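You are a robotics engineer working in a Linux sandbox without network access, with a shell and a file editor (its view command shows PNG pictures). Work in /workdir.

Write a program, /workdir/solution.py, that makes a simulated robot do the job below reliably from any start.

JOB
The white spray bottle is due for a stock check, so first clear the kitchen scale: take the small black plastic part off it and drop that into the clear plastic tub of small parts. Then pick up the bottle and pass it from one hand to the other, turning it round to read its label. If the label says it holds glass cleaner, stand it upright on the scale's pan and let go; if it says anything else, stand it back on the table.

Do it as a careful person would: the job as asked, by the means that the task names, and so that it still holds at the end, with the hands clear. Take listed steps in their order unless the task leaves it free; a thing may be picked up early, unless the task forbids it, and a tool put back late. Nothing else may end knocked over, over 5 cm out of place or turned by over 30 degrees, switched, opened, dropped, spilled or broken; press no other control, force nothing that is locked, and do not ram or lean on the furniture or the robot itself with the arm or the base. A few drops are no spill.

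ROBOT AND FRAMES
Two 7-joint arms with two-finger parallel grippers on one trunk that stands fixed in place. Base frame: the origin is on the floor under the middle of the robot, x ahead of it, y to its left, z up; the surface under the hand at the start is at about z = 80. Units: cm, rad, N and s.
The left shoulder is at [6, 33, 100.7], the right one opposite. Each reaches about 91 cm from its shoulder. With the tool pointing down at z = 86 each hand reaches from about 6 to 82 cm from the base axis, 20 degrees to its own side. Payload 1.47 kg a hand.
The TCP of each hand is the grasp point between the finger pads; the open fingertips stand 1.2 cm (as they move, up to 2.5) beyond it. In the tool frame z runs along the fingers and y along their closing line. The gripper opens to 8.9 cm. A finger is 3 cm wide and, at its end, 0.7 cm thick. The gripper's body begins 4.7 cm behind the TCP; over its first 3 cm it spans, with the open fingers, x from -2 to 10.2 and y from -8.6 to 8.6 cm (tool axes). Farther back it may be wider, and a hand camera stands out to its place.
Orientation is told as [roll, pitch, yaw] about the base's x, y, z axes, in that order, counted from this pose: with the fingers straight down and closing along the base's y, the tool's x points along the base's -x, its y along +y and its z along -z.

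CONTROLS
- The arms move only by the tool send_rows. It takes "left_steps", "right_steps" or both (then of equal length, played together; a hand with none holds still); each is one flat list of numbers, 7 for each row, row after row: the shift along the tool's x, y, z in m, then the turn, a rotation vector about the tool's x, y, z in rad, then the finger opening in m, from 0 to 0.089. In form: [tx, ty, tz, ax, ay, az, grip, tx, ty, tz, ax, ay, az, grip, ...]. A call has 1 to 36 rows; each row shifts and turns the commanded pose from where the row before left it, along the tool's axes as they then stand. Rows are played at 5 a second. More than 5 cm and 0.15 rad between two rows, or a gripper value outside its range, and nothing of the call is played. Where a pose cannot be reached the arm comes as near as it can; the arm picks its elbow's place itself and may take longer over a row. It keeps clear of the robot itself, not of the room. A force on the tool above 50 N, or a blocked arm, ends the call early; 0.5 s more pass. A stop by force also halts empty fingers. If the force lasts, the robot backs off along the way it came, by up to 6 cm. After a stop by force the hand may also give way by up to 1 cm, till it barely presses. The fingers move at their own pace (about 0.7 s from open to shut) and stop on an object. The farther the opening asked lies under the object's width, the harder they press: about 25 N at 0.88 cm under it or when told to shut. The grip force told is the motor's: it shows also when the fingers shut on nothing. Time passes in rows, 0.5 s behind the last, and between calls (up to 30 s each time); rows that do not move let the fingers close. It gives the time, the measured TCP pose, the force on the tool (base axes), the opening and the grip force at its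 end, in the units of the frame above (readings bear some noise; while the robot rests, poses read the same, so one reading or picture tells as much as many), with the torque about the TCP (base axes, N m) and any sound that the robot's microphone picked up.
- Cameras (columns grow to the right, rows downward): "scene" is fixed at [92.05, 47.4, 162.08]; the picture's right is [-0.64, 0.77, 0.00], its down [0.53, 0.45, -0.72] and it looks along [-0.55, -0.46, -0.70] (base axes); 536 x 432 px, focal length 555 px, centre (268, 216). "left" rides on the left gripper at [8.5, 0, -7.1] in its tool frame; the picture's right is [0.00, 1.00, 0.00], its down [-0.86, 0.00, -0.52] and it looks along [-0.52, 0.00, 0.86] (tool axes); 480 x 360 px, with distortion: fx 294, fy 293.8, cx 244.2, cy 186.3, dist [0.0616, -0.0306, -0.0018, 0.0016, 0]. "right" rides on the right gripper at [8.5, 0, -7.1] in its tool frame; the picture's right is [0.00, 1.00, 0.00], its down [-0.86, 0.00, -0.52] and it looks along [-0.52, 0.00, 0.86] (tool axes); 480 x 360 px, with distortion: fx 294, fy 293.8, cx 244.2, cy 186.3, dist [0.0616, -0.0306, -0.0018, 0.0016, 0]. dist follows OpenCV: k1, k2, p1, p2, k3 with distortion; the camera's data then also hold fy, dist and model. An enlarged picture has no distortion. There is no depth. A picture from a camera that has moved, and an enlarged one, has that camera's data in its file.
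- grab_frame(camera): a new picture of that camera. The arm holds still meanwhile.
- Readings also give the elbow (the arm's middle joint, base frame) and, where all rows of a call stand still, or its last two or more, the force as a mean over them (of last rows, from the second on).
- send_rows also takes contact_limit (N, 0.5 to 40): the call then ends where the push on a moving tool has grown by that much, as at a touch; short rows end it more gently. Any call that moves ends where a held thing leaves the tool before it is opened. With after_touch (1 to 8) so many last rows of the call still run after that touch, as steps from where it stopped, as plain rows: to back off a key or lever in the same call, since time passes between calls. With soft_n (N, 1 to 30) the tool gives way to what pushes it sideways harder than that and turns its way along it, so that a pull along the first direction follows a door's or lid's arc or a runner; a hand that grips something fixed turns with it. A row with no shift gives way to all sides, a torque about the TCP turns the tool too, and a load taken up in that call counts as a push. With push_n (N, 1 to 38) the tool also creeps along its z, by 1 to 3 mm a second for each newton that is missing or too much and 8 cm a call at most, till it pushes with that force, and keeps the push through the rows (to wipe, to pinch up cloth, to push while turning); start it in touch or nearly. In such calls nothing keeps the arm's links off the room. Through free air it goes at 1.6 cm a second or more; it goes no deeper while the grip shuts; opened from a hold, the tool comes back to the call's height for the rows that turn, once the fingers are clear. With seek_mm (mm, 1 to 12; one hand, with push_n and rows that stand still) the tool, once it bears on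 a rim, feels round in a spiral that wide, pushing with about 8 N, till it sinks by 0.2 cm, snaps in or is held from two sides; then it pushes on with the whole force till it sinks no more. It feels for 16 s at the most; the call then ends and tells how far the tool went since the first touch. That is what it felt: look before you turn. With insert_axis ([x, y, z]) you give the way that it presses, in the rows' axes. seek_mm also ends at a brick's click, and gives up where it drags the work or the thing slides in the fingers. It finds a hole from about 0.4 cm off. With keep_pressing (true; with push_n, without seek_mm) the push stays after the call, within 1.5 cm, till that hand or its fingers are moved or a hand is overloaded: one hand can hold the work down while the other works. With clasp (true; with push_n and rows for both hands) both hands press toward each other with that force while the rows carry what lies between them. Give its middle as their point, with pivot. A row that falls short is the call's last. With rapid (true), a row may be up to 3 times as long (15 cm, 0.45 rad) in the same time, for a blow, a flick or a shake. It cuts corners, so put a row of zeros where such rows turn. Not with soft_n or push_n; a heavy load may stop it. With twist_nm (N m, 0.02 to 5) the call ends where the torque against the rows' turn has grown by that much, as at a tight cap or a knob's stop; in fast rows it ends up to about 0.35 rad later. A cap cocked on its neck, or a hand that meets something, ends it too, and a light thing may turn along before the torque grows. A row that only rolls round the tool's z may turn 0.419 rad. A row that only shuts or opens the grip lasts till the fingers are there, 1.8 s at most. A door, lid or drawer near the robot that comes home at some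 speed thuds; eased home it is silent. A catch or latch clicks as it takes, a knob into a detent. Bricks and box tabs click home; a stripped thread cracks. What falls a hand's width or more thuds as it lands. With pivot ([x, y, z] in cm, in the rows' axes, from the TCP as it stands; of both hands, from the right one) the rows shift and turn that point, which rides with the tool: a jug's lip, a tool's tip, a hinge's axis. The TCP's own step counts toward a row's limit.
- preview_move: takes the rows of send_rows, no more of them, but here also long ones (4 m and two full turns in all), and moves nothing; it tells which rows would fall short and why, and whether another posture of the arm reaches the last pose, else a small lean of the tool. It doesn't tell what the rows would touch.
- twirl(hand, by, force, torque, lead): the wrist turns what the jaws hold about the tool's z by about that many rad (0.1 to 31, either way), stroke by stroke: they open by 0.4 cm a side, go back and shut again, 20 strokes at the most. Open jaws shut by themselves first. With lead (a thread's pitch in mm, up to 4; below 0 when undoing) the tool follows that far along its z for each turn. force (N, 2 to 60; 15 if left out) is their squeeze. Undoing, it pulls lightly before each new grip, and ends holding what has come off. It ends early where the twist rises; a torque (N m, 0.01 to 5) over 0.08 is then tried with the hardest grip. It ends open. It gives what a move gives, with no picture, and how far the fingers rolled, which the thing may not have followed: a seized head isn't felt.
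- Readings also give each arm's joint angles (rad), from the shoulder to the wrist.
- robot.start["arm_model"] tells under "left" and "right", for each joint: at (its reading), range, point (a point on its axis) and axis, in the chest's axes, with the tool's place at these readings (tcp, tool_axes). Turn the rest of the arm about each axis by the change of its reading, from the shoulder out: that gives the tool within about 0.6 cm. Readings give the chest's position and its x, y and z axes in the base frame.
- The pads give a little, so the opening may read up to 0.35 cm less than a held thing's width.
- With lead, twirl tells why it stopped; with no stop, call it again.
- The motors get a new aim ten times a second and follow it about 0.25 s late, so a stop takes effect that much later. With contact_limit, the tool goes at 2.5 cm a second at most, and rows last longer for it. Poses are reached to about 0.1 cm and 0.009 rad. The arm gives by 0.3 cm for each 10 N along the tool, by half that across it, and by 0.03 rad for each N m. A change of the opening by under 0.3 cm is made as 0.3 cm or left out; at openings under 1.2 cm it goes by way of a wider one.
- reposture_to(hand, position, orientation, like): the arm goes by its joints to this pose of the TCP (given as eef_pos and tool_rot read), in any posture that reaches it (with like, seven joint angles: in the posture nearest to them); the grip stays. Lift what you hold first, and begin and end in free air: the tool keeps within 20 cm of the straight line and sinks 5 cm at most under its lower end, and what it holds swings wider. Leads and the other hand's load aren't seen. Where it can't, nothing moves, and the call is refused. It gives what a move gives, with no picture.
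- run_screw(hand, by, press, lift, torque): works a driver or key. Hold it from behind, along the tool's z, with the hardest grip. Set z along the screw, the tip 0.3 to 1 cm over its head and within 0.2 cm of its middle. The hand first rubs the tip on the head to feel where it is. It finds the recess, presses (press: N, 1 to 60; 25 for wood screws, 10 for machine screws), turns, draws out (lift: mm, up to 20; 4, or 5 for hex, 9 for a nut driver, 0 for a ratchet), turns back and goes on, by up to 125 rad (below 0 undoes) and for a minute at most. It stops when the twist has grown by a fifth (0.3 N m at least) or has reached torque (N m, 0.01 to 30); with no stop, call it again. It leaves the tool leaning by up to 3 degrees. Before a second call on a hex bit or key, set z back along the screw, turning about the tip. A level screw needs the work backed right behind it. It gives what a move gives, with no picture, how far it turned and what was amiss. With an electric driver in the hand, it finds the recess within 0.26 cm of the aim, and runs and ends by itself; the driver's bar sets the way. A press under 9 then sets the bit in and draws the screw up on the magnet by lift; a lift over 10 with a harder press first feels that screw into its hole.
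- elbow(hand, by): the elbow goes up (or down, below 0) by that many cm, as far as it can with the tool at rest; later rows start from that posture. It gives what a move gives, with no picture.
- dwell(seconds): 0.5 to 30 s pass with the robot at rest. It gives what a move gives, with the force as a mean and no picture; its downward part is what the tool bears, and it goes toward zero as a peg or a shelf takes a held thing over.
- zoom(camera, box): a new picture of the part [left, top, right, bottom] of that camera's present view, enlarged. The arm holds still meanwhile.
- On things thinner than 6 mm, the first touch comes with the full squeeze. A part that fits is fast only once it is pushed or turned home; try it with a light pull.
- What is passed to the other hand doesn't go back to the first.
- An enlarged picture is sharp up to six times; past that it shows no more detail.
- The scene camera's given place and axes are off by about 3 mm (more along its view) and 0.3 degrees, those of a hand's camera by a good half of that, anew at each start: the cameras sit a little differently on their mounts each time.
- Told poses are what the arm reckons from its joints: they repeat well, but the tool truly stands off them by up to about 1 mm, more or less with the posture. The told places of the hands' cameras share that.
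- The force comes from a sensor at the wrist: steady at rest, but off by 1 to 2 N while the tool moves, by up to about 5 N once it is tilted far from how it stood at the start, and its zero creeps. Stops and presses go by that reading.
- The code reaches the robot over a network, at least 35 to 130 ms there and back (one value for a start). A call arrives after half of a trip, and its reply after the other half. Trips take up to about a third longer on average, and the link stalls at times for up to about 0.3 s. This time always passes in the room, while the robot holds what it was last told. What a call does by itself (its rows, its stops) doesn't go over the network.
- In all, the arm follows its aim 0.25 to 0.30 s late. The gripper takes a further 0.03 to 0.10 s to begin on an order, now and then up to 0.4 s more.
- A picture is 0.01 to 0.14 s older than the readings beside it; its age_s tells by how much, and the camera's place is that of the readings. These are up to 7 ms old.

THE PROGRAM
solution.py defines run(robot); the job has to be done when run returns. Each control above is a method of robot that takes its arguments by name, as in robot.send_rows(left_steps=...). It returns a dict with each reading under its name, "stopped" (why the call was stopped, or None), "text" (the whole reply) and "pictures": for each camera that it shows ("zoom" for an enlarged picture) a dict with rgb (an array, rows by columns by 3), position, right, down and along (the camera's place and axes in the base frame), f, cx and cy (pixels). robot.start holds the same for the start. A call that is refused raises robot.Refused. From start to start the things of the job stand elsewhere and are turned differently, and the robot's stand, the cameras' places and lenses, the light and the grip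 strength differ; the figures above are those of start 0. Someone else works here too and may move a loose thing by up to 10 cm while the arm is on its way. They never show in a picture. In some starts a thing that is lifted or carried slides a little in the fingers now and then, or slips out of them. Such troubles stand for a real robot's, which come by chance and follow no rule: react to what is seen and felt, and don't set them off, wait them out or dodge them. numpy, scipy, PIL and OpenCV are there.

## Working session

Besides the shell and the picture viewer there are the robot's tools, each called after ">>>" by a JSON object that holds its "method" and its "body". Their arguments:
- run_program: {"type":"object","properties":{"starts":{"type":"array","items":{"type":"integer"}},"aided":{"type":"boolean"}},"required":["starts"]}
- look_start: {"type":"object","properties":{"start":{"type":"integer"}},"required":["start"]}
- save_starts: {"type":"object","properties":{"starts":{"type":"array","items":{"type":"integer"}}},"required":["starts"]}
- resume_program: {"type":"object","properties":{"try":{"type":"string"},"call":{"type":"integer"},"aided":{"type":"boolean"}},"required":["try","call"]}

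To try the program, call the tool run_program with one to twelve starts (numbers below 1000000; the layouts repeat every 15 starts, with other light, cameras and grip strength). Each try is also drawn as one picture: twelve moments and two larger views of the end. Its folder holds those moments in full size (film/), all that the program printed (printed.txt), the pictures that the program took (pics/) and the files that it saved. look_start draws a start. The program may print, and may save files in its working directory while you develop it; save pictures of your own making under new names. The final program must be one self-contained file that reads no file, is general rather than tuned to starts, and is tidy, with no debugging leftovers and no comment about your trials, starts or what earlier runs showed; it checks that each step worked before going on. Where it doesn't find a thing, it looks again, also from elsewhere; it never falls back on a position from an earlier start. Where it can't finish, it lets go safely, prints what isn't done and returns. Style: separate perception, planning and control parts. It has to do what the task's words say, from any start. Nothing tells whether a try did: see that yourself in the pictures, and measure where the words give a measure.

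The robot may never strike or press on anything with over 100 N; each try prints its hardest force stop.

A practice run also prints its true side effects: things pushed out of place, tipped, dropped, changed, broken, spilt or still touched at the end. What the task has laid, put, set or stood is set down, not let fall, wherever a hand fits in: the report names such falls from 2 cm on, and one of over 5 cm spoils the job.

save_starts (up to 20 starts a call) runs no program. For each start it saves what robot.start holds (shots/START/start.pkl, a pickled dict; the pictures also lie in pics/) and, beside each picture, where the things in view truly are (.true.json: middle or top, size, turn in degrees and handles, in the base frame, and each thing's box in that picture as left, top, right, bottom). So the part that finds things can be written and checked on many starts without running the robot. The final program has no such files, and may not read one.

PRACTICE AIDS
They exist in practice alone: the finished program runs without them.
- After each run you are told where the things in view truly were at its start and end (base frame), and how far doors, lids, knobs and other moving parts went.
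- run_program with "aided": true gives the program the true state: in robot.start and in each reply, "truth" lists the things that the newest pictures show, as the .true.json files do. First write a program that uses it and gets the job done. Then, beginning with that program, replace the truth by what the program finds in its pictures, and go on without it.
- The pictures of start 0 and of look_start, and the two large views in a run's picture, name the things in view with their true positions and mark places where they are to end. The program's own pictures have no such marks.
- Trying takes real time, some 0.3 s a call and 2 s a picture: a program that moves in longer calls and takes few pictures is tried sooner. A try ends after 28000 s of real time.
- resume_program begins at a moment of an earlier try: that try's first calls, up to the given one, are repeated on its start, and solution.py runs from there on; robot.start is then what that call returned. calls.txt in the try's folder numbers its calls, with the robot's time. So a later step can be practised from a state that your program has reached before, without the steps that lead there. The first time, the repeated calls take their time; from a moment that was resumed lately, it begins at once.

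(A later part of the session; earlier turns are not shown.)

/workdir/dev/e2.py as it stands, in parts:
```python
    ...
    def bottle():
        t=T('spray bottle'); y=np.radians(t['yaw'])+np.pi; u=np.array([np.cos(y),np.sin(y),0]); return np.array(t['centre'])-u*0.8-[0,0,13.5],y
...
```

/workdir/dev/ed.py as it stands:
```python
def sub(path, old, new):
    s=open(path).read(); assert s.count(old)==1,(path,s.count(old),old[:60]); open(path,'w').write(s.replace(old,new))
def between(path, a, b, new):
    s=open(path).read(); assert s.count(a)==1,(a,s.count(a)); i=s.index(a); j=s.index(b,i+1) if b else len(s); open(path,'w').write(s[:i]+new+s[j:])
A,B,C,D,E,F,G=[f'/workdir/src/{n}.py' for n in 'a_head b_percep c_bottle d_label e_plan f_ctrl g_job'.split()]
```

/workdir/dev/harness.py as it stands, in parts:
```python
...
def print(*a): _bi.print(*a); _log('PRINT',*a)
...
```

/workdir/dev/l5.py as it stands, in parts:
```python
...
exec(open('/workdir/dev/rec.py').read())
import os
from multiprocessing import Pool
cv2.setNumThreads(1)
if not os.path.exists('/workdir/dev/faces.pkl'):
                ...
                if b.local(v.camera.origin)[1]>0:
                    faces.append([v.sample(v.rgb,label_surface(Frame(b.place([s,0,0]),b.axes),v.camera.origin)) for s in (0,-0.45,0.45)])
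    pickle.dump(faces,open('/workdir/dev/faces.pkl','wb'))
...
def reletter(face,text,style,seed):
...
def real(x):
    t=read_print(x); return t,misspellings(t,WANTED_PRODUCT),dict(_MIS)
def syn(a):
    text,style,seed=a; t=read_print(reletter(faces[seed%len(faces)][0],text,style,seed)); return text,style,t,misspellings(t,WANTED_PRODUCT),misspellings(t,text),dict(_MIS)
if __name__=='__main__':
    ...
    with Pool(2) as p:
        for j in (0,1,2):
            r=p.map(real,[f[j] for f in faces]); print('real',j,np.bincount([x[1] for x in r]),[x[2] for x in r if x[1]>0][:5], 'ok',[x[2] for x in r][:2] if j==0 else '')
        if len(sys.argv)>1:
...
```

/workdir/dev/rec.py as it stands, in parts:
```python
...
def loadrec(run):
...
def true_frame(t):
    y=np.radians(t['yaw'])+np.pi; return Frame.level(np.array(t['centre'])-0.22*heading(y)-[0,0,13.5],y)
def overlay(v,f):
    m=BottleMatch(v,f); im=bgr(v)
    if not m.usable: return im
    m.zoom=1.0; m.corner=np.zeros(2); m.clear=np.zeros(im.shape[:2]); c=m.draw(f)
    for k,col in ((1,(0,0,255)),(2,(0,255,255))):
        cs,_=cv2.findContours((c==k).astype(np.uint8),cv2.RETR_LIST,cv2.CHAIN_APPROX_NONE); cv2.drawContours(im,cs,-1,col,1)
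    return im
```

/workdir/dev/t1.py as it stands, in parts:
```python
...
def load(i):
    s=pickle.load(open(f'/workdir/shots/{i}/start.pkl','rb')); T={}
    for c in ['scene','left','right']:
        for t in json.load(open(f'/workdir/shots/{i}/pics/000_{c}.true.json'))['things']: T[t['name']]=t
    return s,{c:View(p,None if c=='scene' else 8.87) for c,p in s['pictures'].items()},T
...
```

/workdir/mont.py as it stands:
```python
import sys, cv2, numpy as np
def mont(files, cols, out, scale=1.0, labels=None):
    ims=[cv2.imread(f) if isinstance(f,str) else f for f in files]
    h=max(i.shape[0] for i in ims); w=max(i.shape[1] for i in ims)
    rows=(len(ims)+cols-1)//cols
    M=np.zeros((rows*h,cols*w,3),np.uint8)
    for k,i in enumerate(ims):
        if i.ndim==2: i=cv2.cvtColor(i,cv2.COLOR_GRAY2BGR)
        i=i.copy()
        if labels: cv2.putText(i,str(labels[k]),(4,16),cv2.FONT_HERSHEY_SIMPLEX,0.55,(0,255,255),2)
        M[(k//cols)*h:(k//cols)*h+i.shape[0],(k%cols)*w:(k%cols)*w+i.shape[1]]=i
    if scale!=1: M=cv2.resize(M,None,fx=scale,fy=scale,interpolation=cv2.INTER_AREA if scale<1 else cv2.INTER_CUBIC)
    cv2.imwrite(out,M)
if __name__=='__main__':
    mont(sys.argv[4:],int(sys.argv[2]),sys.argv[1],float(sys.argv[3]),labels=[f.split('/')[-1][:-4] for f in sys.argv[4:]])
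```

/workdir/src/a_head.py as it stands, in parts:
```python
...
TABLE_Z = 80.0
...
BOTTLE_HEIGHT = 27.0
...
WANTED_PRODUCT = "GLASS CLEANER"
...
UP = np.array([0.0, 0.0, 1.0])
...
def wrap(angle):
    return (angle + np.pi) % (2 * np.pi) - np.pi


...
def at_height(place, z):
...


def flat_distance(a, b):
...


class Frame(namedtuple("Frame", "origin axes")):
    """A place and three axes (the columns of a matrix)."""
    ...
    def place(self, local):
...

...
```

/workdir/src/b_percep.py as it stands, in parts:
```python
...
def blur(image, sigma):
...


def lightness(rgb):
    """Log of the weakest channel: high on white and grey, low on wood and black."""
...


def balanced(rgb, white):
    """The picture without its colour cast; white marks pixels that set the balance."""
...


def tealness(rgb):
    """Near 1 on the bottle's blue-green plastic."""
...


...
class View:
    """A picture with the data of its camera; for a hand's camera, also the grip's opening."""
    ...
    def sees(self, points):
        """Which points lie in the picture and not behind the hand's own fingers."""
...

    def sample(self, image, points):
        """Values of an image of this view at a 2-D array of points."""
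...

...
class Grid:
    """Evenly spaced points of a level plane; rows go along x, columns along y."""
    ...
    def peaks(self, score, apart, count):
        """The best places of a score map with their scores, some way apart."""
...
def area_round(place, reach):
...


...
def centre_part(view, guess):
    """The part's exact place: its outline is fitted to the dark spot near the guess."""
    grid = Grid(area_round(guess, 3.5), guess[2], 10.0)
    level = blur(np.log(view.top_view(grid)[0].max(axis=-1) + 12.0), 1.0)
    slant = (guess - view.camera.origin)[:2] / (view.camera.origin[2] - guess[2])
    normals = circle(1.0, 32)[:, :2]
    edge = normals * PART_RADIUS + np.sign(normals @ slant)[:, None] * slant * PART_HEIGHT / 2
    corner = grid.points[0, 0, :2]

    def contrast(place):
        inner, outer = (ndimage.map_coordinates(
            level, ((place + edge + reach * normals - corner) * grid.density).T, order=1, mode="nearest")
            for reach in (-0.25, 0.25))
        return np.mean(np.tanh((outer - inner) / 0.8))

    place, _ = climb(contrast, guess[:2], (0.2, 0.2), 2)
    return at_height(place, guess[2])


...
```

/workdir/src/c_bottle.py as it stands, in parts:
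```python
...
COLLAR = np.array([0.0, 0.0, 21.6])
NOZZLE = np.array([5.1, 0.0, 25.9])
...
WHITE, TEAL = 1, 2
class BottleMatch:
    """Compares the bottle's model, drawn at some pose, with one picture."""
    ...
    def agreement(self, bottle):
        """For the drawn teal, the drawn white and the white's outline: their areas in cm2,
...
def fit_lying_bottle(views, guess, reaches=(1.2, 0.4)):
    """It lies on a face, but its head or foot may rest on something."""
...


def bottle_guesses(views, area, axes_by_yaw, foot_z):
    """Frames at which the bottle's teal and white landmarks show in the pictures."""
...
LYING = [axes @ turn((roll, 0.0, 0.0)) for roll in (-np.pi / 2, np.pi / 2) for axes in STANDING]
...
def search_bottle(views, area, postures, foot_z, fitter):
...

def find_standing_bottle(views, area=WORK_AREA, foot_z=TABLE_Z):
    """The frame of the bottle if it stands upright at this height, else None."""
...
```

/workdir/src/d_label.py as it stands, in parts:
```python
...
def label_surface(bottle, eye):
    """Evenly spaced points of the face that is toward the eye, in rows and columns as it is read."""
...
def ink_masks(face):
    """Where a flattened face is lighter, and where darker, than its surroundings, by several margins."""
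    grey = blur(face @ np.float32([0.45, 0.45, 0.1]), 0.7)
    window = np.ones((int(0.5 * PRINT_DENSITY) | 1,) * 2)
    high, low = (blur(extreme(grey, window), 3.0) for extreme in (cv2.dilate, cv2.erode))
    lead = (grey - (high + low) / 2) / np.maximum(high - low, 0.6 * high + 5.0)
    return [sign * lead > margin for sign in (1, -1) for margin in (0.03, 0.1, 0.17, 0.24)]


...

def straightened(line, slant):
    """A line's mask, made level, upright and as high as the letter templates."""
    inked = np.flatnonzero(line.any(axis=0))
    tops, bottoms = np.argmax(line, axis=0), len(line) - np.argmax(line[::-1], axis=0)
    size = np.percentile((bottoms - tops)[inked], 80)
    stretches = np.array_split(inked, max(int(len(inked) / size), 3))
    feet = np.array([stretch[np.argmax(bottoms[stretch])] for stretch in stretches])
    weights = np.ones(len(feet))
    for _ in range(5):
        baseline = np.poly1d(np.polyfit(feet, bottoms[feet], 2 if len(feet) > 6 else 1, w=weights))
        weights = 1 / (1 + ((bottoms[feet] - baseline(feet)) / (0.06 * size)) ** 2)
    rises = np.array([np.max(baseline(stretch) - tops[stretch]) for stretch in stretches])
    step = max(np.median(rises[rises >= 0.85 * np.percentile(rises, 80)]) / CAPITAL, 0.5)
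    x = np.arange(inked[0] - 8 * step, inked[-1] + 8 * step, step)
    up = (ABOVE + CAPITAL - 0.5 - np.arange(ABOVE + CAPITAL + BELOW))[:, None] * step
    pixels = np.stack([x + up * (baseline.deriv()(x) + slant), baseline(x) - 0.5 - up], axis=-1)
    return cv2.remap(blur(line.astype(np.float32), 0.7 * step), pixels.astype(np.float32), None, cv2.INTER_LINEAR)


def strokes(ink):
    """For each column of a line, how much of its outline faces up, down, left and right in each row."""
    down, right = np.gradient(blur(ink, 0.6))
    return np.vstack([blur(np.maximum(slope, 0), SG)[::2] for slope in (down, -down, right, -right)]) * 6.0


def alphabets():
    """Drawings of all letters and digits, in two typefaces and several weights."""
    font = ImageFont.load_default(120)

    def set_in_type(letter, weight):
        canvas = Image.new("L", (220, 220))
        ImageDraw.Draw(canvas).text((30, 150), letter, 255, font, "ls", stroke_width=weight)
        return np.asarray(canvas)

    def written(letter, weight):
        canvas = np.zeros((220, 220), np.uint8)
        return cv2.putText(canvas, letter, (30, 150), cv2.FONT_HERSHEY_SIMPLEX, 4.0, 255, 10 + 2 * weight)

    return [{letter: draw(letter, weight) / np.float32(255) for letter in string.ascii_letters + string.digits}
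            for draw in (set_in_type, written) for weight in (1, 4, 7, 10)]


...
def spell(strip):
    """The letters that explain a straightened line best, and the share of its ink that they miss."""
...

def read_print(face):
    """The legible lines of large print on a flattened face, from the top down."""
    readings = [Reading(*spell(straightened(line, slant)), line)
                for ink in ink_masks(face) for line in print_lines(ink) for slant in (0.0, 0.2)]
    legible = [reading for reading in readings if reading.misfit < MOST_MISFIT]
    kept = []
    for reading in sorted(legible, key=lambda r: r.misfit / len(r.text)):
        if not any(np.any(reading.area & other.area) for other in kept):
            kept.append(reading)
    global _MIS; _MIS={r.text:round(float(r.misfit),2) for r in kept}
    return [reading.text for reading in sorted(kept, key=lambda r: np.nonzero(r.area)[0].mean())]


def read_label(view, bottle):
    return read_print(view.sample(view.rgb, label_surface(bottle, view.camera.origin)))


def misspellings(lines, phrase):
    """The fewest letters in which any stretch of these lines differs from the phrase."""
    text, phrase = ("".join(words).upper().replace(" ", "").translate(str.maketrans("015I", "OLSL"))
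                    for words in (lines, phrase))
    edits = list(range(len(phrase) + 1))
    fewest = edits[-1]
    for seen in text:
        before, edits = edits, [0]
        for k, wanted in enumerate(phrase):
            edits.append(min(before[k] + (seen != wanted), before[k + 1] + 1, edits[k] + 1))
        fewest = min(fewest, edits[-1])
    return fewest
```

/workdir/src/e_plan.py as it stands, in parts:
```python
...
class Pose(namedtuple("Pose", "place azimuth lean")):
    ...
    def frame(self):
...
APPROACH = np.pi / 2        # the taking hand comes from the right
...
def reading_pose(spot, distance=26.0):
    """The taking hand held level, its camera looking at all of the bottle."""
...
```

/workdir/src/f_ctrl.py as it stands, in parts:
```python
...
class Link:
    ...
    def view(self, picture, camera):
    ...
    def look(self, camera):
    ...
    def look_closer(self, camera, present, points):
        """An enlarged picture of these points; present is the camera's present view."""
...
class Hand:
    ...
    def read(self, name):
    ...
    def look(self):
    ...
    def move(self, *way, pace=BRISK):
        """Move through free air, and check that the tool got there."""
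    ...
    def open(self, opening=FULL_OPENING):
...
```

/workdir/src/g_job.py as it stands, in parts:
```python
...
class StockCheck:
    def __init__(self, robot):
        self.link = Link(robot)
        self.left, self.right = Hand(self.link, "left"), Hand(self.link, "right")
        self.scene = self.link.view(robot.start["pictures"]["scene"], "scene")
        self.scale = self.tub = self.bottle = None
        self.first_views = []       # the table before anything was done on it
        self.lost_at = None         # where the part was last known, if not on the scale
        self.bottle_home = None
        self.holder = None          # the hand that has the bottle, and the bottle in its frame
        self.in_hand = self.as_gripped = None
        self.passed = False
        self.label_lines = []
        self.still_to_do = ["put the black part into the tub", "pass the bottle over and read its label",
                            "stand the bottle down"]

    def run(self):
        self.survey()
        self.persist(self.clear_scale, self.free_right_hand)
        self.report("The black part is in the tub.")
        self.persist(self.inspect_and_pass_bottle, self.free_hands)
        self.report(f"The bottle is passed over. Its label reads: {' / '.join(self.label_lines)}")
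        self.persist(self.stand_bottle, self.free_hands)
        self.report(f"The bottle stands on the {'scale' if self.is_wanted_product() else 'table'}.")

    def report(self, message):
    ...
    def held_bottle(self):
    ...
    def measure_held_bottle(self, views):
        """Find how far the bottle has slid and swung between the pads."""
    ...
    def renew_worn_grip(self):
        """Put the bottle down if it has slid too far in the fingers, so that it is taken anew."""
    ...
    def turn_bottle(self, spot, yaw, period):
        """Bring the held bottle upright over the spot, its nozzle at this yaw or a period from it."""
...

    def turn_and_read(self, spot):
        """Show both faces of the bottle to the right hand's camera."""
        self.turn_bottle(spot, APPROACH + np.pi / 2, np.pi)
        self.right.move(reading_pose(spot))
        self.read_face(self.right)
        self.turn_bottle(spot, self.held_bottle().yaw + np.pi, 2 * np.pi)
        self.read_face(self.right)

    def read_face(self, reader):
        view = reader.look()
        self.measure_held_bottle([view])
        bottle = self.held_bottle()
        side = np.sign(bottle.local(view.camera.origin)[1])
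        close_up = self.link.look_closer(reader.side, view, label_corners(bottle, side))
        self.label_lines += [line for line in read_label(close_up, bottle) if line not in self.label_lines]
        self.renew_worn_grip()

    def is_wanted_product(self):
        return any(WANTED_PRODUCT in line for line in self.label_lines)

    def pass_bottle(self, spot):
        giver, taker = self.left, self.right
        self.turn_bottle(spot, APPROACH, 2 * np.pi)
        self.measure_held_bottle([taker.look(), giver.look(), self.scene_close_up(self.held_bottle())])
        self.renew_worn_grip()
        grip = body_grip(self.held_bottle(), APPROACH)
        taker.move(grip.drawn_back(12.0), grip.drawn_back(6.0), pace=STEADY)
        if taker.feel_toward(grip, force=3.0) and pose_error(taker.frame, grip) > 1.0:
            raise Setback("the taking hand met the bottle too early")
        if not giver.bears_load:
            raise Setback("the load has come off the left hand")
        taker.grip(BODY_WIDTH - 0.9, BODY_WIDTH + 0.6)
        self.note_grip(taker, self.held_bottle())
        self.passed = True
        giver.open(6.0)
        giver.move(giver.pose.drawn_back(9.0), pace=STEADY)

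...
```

```bash
cd /workdir && python - <<'E'
exec(open('/workdir/dev/ed.py').read())
sub(D,"string.ascii_letters + string.digits}","string.ascii_letters}")
sub(D,"Drawings of all letters and digits,","Drawings of all letters,")
sub(D,"for margin in (0.03, 0.1, 0.17, 0.24)]","for margin in (0.06, 0.2)]")
between(D,"def read_print(","    legible =",'''def read_print(faces):
    """The legible lines of large print, from the top down, each from the flattening that suits it best."""
    readings = [Reading(*spell(straightened(line, slant)), line)
                for face in faces for ink in ink_masks(face) for line in print_lines(ink) for slant in (0.0, 0.2)]
''')
sub(D,"key=lambda r: r.misfit / len(r.text)","key=lambda r: r.misfit / np.sqrt(r.area.any(axis=0).sum())")
sub(D,"""    return read_print(view.sample(view.rgb, label_surface(bottle, view.camera.origin)))""","""    surface = label_surface(bottle, view.camera.origin)
    return read_print(view.sample(view.rgb, surface + shift * bottle.axes[:, 0]) for shift in (-0.4, 0.0, 0.4))""")
sub(D,""".translate(str.maketrans("015I", "OLSL"))""",""".replace("I", "L")""")
s=open('/workdir/dev/l5.py').read()
s=s.replace("for s in (0,-0.45,0.45)","for s in (0,-0.4,0.4,-0.8,0.8,0.2,0.6,-0.2,-0.6)").replace("[f[j] for f in faces]","[[f[q] for q in ([0,1,2],[0,1,3],[0,2,4],[7,5,6],[8,7,5])[j]] for f in faces]").replace("(0,1,2):","range(5):").replace("read_print(reletter(faces[seed%len(faces)][0],text,style,seed))","read_print([reletter(faces[seed%len(faces)][0],text,style,seed)])")
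open('/workdir/dev/l5.py','w').write(s)
E
rm dev/faces.pkl; export OMP_NUM_THREADS=1 OPENBLAS_NUM_THREADS=1; time LL=1.0,18,0.35 python dev/l5.py s | cut -c1-300
```

```text
real 0 [17  3] [{'OLASS CLEANER': 0.24, 'ZSO mf': 0.32}, {'OLASS CLEANER': 0.24, 'NEW': 0.31}, {'OLASS CLEANER': 0.23, 'TSO mt': 0.35}] ok [{'GLASS CLEANER': 0.22, 'NEW': 0.31, 'TSO': 0.32}, {'GLASS CLEANER': 0.23, 'NEW': 0.31, 'ZSO': 0.35}]
real 1 [17  3] [{'OLASS CLEANER': 0.24, 'ZSO mf': 0.32}, {'OLASS CLEANER': 0.24, 'NEW': 0.31}, {'OLASS CLEANER': 0.23, 'TSO mf': 0.33}] ok 
real 2 [17  3] [{'OLASS CLEANER': 0.24, 'TSO mt': 0.34}, {'OLASS CLEANER': 0.24, 'NEW': 0.31}, {'OLASS CLEANER': 0.23, 'TSO': 0.33}] ok 
real 3 [19  1] [{'OLASS CLEANER': 0.26, 'TSO mt': 0.33}] ok 
real 4 [19  1] [{'OLASS CLEANER': 0.26, 'ZSO mi': 0.33}] ok 
GLASS CLEANER ('atk', 800) 0 0 {'GLASS CLEANER': 0.26, 'NEW': 0.32, 'TSO': 0.32}
GLASS CLEANER ('atk', 500) 0 0 {'GLASS CLEANER': 0.27, 'NEW': 0.31, 'ZSO': 0.34}
GLASS CLEANER ('cv', 2, 16) 0 0 {'GLASS CLEANER': 0.21, 'TSO mt': 0.33}
GLASS CLEANER ('cv', 4, 10) 0 0 {'GLASS CLEANER': 0.34, 'TSO': 0.33}
Glass Cleaner ('atk', 800) 3 3 {'Gtsss Clesner': 0.33, 'NEW': 0.34}
Glass Cleaner ('atk', 500) 4 4 {'Gtsss Ctesner': 0.34, 'NEW': 0.31}
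Glass Cleaner ('cv', 2, 16) 2 2 {'Gtass Cfeaner': 0.24, 'NEW': 0.33, 'TSO': 0.35}
Glass Cleaner ('cv', 4, 10) 10 10 {'NEW': 0.31}
BRASS CLEANER ('atk', 800) 2 0 {'BRASS CLEANER': 0.24, 'NEW': 0.32}
BRASS CLEANER ('atk', 500) 2 0 {'BRASS CLEANER': 0.25, 'TSO': 0.32}
BRASS CLEANER ('cv', 2, 16) 2 0 {'BRASS CLEANER': 0.21, 'NEW': 0.29}
BRASS CLEANER ('cv', 4, 10) 2 0 {'BRASS CLEANER': 0.34, 'NEW': 0.32}
GRILL CLEANER ('atk', 800) 4 1 {'GRZLL CLEANER': 0.26, 'NEW': 0.32}
GRILL CLEANER ('atk', 500) 4 1 {'GRTLL CLEANER': 0.28, 'NEW': 0.33}
GRILL CLEANER ('cv', 2, 16) 4 0 {'GRiLL CLEANER': 0.22, 'NEW': 0.3}
GRILL CLEANER ('cv', 4, 10) 10 10 {'NEW': 0.31, 'TSO': 0.34}
FLOOR CLEANER ('atk', 800) 4 0 {'FLOOR CLEANER': 0.23, 'TSO': 0.33}
FLOOR CLEANER ('atk', 500) 4 0 {'FLOOR CLEANER': 0.25, 'TSO': 0.34}
FLOOR CLEANER ('cv', 2, 16) 4 0 {'FLOOR CLEANER': 0.21, 'TSO': 0.32}
FLOOR CLEANER ('cv', 4, 10) 11 11 {'TSO': 0.34}
OVEN CLEANER ('atk', 800) 5 0 {'OVEN CLEANER': 0.21, 'NEW': 0.31, 'TSO': 0.32}
OVEN CLEANER ('atk', 500) 5 0 {'OVEN CLEANER': 0.26, 'NEW': 0.32, 'ZSO': 0.35}
OVEN CLEANER ('cv', 2, 16) 5 0 {'OVEN CLEANER': 0.22, 'TSO mt': 0.32}
OVEN CLEANER ('cv', 4, 10) 11 10 {'TSO': 0.33}
Kitchen Cleaner ('atk', 800) 6 2 {'Kstchen Clesner': 0.3, 'NEW': 0.34}
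Kitchen Cleaner ('atk', 500) 6 2 {'Kvtchen Cteaner': 0.34, 'NEW': 0.31}
Kitchen Cleaner ('cv', 2, 16) 6 2 {'Kifchen Cfeaner': 0.25, 'NEW': 0.32, 'TSO': 0.35}
Kitchen Cleaner ('cv', 4, 10) 10 12 {'NEW': 0.31}
DEGREASER ('atk', 800) 7 0 {'DEGREASER': 0.22, 'NEW': 0.32}
DEGREASER ('atk', 500) 7 0 {'DEGREASER': 0.25, 'TSO': 0.32}
DEGREASER ('cv', 2, 16) 7 0 {'DEGREASER': 0.21, 'NEW': 0.29}
DEGREASER ('cv', 4, 10) 10 8 {'NEW': 0.32}
real	3m51.404s
user	6m43.387s
sys	0m5.719s
```

```bash
cd /workdir && python - <<'E'
exec(open('/workdir/dev/ed.py').read())
sub(D,'''def straightened(line, slant):
    """A line's mask, made level, upright and as high as the letter templates."""''','''def straightened(line, capital_share):
    """A line's mask, made level, upright and of the templates' size; its capitals are
    taken to have this share of the height of its tallest letters."""''')
sub(D,"step = max(np.median(rises[rises >= 0.85 * np.percentile(rises, 80)]) / CAPITAL, 0.5)","step = max(capital_share * np.median(rises[rises >= 0.85 * np.percentile(rises, 80)]) / CAPITAL, 0.5)")
between(D,"    pixels = np.stack([x + up *","def strokes(",'''    smooth = blur(line.astype(np.float32), 0.7 * step)
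    strips = (cv2.remap(smooth, np.float32(x + up * slant), np.float32(baseline(x) - 0.5 - up), cv2.INTER_LINEAR)
              for slant in np.arange(-0.15, 0.36, 0.05))
    return max(strips, key=lambda strip: np.sum(np.diff(strip.sum(axis=0)) ** 2))


''')
sub(D,"straightened(line, slant)), line)","straightened(line, share)), line)")
sub(D,"for slant in (0.0, 0.2)]","for share in (1.0, 0.92)]")
E
sed -i 's/for j in range(5):/for j in (0,3):/' dev/l5.py
export OMP_NUM_THREADS=1 OPENBLAS_NUM_THREADS=1; time LL=1.0,18,0.37 python dev/l5.py s | cut -c1-200 | grep -v -E "^(BRASS|FLOOR|DEGR)"
```

```text
real 0 [17  3] [{'OLASS CLEANER': 0.24, 'TSO mf': 0.33}, {'OLASS CLEANER': 0.24}, {'OLASS CLEANER': 0.23, 'TSO mt': 0.34}] ok [{'GLASS CLEANER': 0.22, 'TSO': 0.32, 'NEW': 0.34}, {'GLASS CLEANER': 0.23
real 3 [18  2] [{'OLASS CLEANER': 0.26, 'ZSO mt': 0.33, 'NtW': 0.36}, {'OLASS CLEANER': 0.26, 'NEW': 0.3, 'TSO': 0.37}] ok 
GLASS CLEANER ('atk', 800) 0 0 {'GLASS CLEANER': 0.26, 'TSO': 0.32, 'NEW': 0.35}
GLASS CLEANER ('atk', 500) 0 0 {'GLASS CLEANER': 0.27, 'NEW': 0.31, 'TSO': 0.36}
GLASS CLEANER ('cv', 2, 16) 0 0 {'GLASS CLEANER': 0.21, 'TSO mt': 0.33}
GLASS CLEANER ('cv', 4, 10) 0 0 {'GLASS CLEANER': 0.34, 'NEW': 0.34, 'TSO': 0.34}
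Glass Cleaner ('atk', 800) 0 0 {'Glass Cleaner': 0.32, 'NEW': 0.32, 'TSO': 0.36}
Glass Cleaner ('atk', 500) 0 0 {'Glass Cleaner': 0.33}
Glass Cleaner ('cv', 2, 16) 2 2 {'Gtass Cfeaner': 0.24, 'NEW': 0.33, 'TSO': 0.34}
Glass Cleaner ('cv', 4, 10) 3 3 {'Gissst Ciesner': 0.36, 'NEW': 0.31}
GRILL CLEANER ('atk', 800) 4 1 {'GRZLL CLEANER': 0.26, 'NEW': 0.32}
GRILL CLEANER ('atk', 500) 4 1 {'GRTLL CLEANER': 0.28, 'NEW': 0.33, 'TSO': 0.37}
GRILL CLEANER ('cv', 2, 16) 4 0 {'GRiLL CLEANER': 0.22, 'NEW': 0.33}
GRILL CLEANER ('cv', 4, 10) 4 0 {'i GRiLL CLEANER': 0.36, 'NEW': 0.32, 'TSO': 0.34}
OVEN CLEANER ('atk', 800) 5 0 {'OVEN CLEANER': 0.21, 'TSO': 0.32, 'NEW': 0.34}
OVEN CLEANER ('atk', 500) 5 0 {'OVEN CLEANER': 0.26, 'NEW': 0.32, 'TSO': 0.36}
OVEN CLEANER ('cv', 2, 16) 5 0 {'OVEN CLEANER': 0.22, 'TSO mt': 0.32}
OVEN CLEANER ('cv', 4, 10) 5 0 {'OVEN CLEANER': 0.35, 'NEW': 0.34, 'TSO': 0.33}
Kitchen Cleaner ('atk', 800) 6 2 {'Kstchen Clesner': 0.3, 'NEW': 0.32, 'TSO': 0.37}
Kitchen Cleaner ('atk', 500) 5 1 {'Kvtchen Cleaner': 0.33}
Kitchen Cleaner ('cv', 2, 16) 6 2 {'Kifchen Cfeaner': 0.25, 'NEW': 0.32, 'TSO': 0.34}
Kitchen Cleaner ('cv', 4, 10) 10 12 {'NEW': 0.31}
real	2m0.101s
user	3m34.244s
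sys	0m2.469s
```

```bash
cd /workdir && python - <<'E'
exec(open('/workdir/dev/ed.py').read())
sub(D,"import os\nSG,LETTER_COST,MOST_MISFIT=map(float,os.environ.get('LL','1.2,6,0.3').split(','))\n","LETTER_COST = 18.0\nMOST_MISFIT = 0.37\nLOOKALIKES = str.maketrans(\"IiftOoQ\", \"LLLLGGG\", \" \")\n")
sub(D,"0), SG)","0), 1.0)")
sub(D,"    global _MIS; _MIS={r.text:round(float(r.misfit),2) for r in kept}\n","")
sub(D,"""("".join(words).upper().replace(" ", "").replace("I", "L")
                    for words in (lines, phrase))""","""("".join(words).translate(LOOKALIKES).upper() for words in (lines, phrase))""")
s=open(D).read()+'''

def names_wanted_product(lines):
    return misspellings(lines, WANTED_PRODUCT) <= 1


def names_other_product(lines):
    """Whether the lines hold a name that cannot be a misreading of the wanted one."""
    return misspellings(lines, WANTED_PRODUCT) > 3 and any(len(line) > 6 for line in lines)
'''
open(D,'w').write(s)
sub(G,"        self.label_lines = []\n","        self.faces_read = []        # the lines of print on each\n")
sub(G,"""        self.report(f"The bottle is passed over. Its label reads: {' / '.join(self.label_lines)}")
""","""        self.report(f"The bottle is passed over. {self.label_verdict()}")
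""")
between(G,"    def turn_and_read(","    def pass_bottle(",'''    def turn_and_read(self, spot):
        """Show both faces of the bottle to the right hand's camera, till it is clear what the label says."""
        for distance in (26.0, 23.0, 29.0):
            if self.is_wanted_product() or any(map(names_other_product, self.faces_read)):
                return
            self.turn_bottle(spot, APPROACH + np.pi / 2, np.pi)
            self.right.move(reading_pose(spot, distance))
            self.read_face(self.right)
            self.turn_bottle(spot, self.held_bottle().yaw + np.pi, 2 * np.pi)
            self.read_face(self.right)

    def read_face(self, reader):
        view = reader.look()
        self.measure_held_bottle([view])
        bottle = self.held_bottle()
        close_up = self.link.look_closer(reader.side, view, label_surface(bottle, view.camera.origin))
        self.faces_read.append(read_label(close_up, bottle))
        self.renew_worn_grip()

    def is_wanted_product(self):
        return any(map(names_wanted_product, self.faces_read))

    def label_verdict(self):
        if self.is_wanted_product():
            return f"Its label says {WANTED_PRODUCT}."
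        longest = max(itertools.chain(*self.faces_read), key=len, default=None)
        return f"Its label does not say {WANTED_PRODUCT}, but {longest}." if longest else "Its label is not legible."

''')
E
sed -i 's/,dict(_MIS)/,t/' dev/l5.py
cat > dev/x.py <<'E'
exec(open('/workdir/dev/rec.py').read())
V,R=loadrec('010_start0'); vs=V[15:17]
area=area_round([45,9],20)
gs=bottle_guesses(vs,area,LYING,TABLE_Z+2.9)
ims=[]
for g in gs:
    f=fit_lying_bottle(vs,g,reaches=(1.2,)); print(g.origin,g.axes[:,2],g.axes[:,0],'->',f.frame.origin,f.frame.axes[:,2],round(f.score,1),f.trusted)
f=search_bottle(vs,area,LYING,TABLE_Z+2.9,fit_lying_bottle); print(f.frame.place([0,0,13.5]),f.frame.axes[:,2],f.score,f.trusted)
for v in vs:
    m=BottleMatch(v,f.frame); ar=m.agreement(f.frame); print('   ',ar[:,0],ar[:,1]/(ar[:,0]+1e-6)); ims.append(overlay(v,f.frame))
mont(ims,2,'/workdir/view/a.png',1.3)
E
python dev/x.py
```

```text
[53.  27.5 82.9] [-0.34 -0.94  0.  ] [-0.94  0.34  0.  ] -> [53.82 27.63 81.2 ] [-0.33 -0.9   0.28] 6.4 True
[59.5 23.5 82.9] [-0.64 -0.77  0.  ] [-0.77  0.64  0.  ] -> [61.04 24.48 82.61] [-0.66 -0.75  0.05] 6.9 True
[64.5 18.  82.9] [-0.87 -0.5   0.  ] [-0.5   0.87  0.  ] -> [66.38 16.47 81.62] [-0.88 -0.43  0.21] 16.3 False
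[52.5 26.  82.9] [-0.34 -0.94  0.  ] [-0.94  0.34  0.  ] -> [54.2  24.29 81.06] [-0.33 -0.89  0.31] 7.2 True
[64.  -5.5 82.9] [-0.87  0.5   0.  ] [-0.5  -0.87  0.  ] -> [64.41 -5.44 82.9 ] [-0.81  0.58  0.  ] 6.5 False
[54.53 10.68 84.51] [-0.88 -0.43  0.21] 11.401130488248167 False
    [ 15.93 234.17  23.1 ] [0.68 0.64 0.28]
    [17.42 62.54 10.96] [0.67 0.44 0.21]
```

View /workdir/view/a.png

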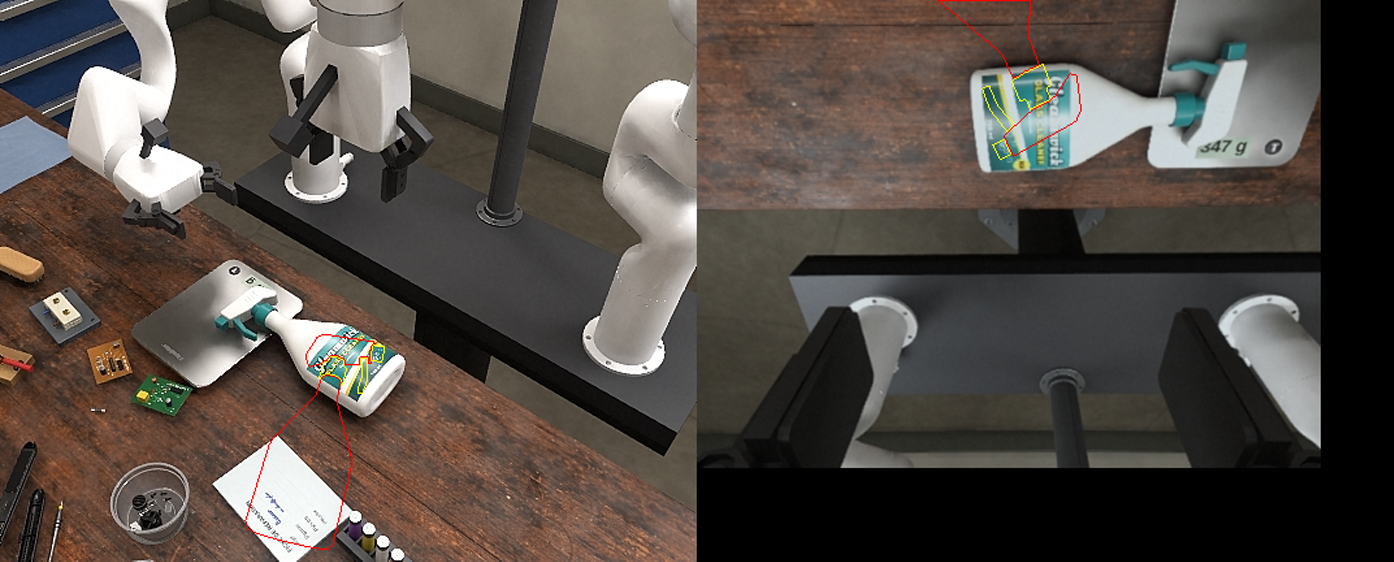

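```bash
cd /workdir && python - <<'E'
exec(open('/workdir/dev/ed.py').read())
between(C,"def bottle_guesses(","STANDING = [",'''LANDMARKS = [(COLLAR, TEAL, 1.5), (NOZZLE, TEAL, 1.2), ((4.2, 0, 22.0), TEAL, 0.6)] + [
    ((x, 0, z), WHITE, 0.2) for x, z in ((-2, 25.3), (1, 25.3), (3.3, 25.8), (0, 19), (0, 16), (-2.5, 12), (2.5, 12))]


def bottle_guesses(views, area, postures, foot_z):
    """Frames at which the bottle's white stretches and small teal spots show in the pictures."""
    grid = Grid(area, 0.0, 2.0)
    wide = Grid(np.add(area, (-BOTTLE_HEIGHT, BOTTLE_HEIGHT) * 2), 0.0, grid.density)
    images = []
    for view in views:
        light = lightness(view.rgb)
        white = np.clip((light - np.median(light) - 0.25) / 0.5, 0, 1)
        teal = tealness(balanced(view.rgb, light > np.percentile(light, 92)))
        images.append({WHITE: blur(white, 1.0), TEAL: blur(teal, 1.0)})

    @functools.cache
    def plane(colour, z):
        points = wide.points + UP * z
        seen = sum(view.sample(image[colour], points) * view.sees(points) for view, image in zip(views, images))
        return seen - blur(seen, 2.5 * grid.density) * (colour == TEAL)

    def evidence(offset, colour):
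        i, j = np.rint((offset[:2] + BOTTLE_HEIGHT) * grid.density).astype(int)
        rows, columns, _ = grid.points.shape
        return plane(colour, round(foot_z + offset[2], 1))[i:i + rows, j:j + columns]

    scores = np.array([sum(weight * evidence(axes @ point, colour) for point, colour, weight in LANDMARKS)
                       for axes in postures])
    return [Frame(at_height(place, foot_z), postures[np.argmax(scores[:, i, j])])
            for place, _, (i, j) in grid.peaks(scores.max(axis=0), 2.0, 5)]


''')
E
python dev/x.py; cat > dev/t2.py <<'E'
exec(open('/workdir/dev/rec.py').read())
import json
from multiprocessing import Pool
cv2.setNumThreads(1)
def one(i):
    s=pickle.load(open(f'/workdir/shots/{i}/start.pkl','rb'))
    V={c:View(p,None if c=='scene' else 8.87) for c,p in s['pictures'].items()}
    T={}
    for f in glob.glob(f'/workdir/shots/{i}/pics/*.true.json'):
        j=json.load(open(f))
        for t in (j if isinstance(j,list) else j.get('things',[])): T[t['name']]=t
    tf=true_frame(T['spray bottle']); out=[]
    for sub in (list(V.values()),[V['scene']]):
        f=find_standing_bottle(sub)
        out.append((9,99) if f is None else (flat_distance(f.origin,tf.origin),abs(np.degrees(wrap(f.yaw-tf.yaw)))))
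    return np.ravel(out)
with Pool(2) as p: r=np.array(p.map(one,range(55)))
print(np.median(r,0),r.max(0)); print([(i,x) for i,x in enumerate(r) if x[0]>1.2 or x[1]>10 or x[2]>1.5 or x[3]>14])
E
OMP_NUM_THREADS=1 python dev/t2.py
```

```text
[40.  11.5 82.9] [ 0.17 -0.98  0.  ] [0.98 0.17 0.  ] -> [42.55 13.   82.47] [ 0.08 -0.99  0.07] 71.7 True
[44.  12.  82.9] [ 0. -1.  0.] [1. 0. 0.] -> [42.67 13.05 82.47] [ 0.07 -0.99  0.07] 71.5 True
[36.  10.  82.9] [ 0.34 -0.94  0.  ] [0.94 0.34 0.  ] -> [40.4  12.58 82.33] [ 0.18 -0.98  0.1 ] 52.6 True
[47.5 12.  82.9] [-0.17 -0.98  0.  ] [ 0.98 -0.17  0.  ] -> [45.85 12.97 82.61] [-0.08 -1.    0.05] 41.0 True
[32.   7.5 82.9] [ 0.5  -0.87  0.  ] [0.87 0.5  0.  ] -> [34.62 10.46 82.04] [ 0.45 -0.88  0.14] 21.3 False
[43.61 -0.44 83.32] [ 0.07 -1.    0.06] 59.441915905810205 True
    [ 18.21 202.49  20.94] [0.84 0.89 0.79]
    [ 22.04 219.32  22.99] [0.92 0.95 0.88]
[0.19 0.92 0.5  0.79] [ 0.67  5.7   9.   99.  ]
[(9, array([ 0.12,  0.71,  9.  , 99.  ])), (27, array([0.08, 0.33, 1.73, 1.17]))]
```

```bash
cd /workdir && ./build.sh harness
```

```text
1943 solution.py
```

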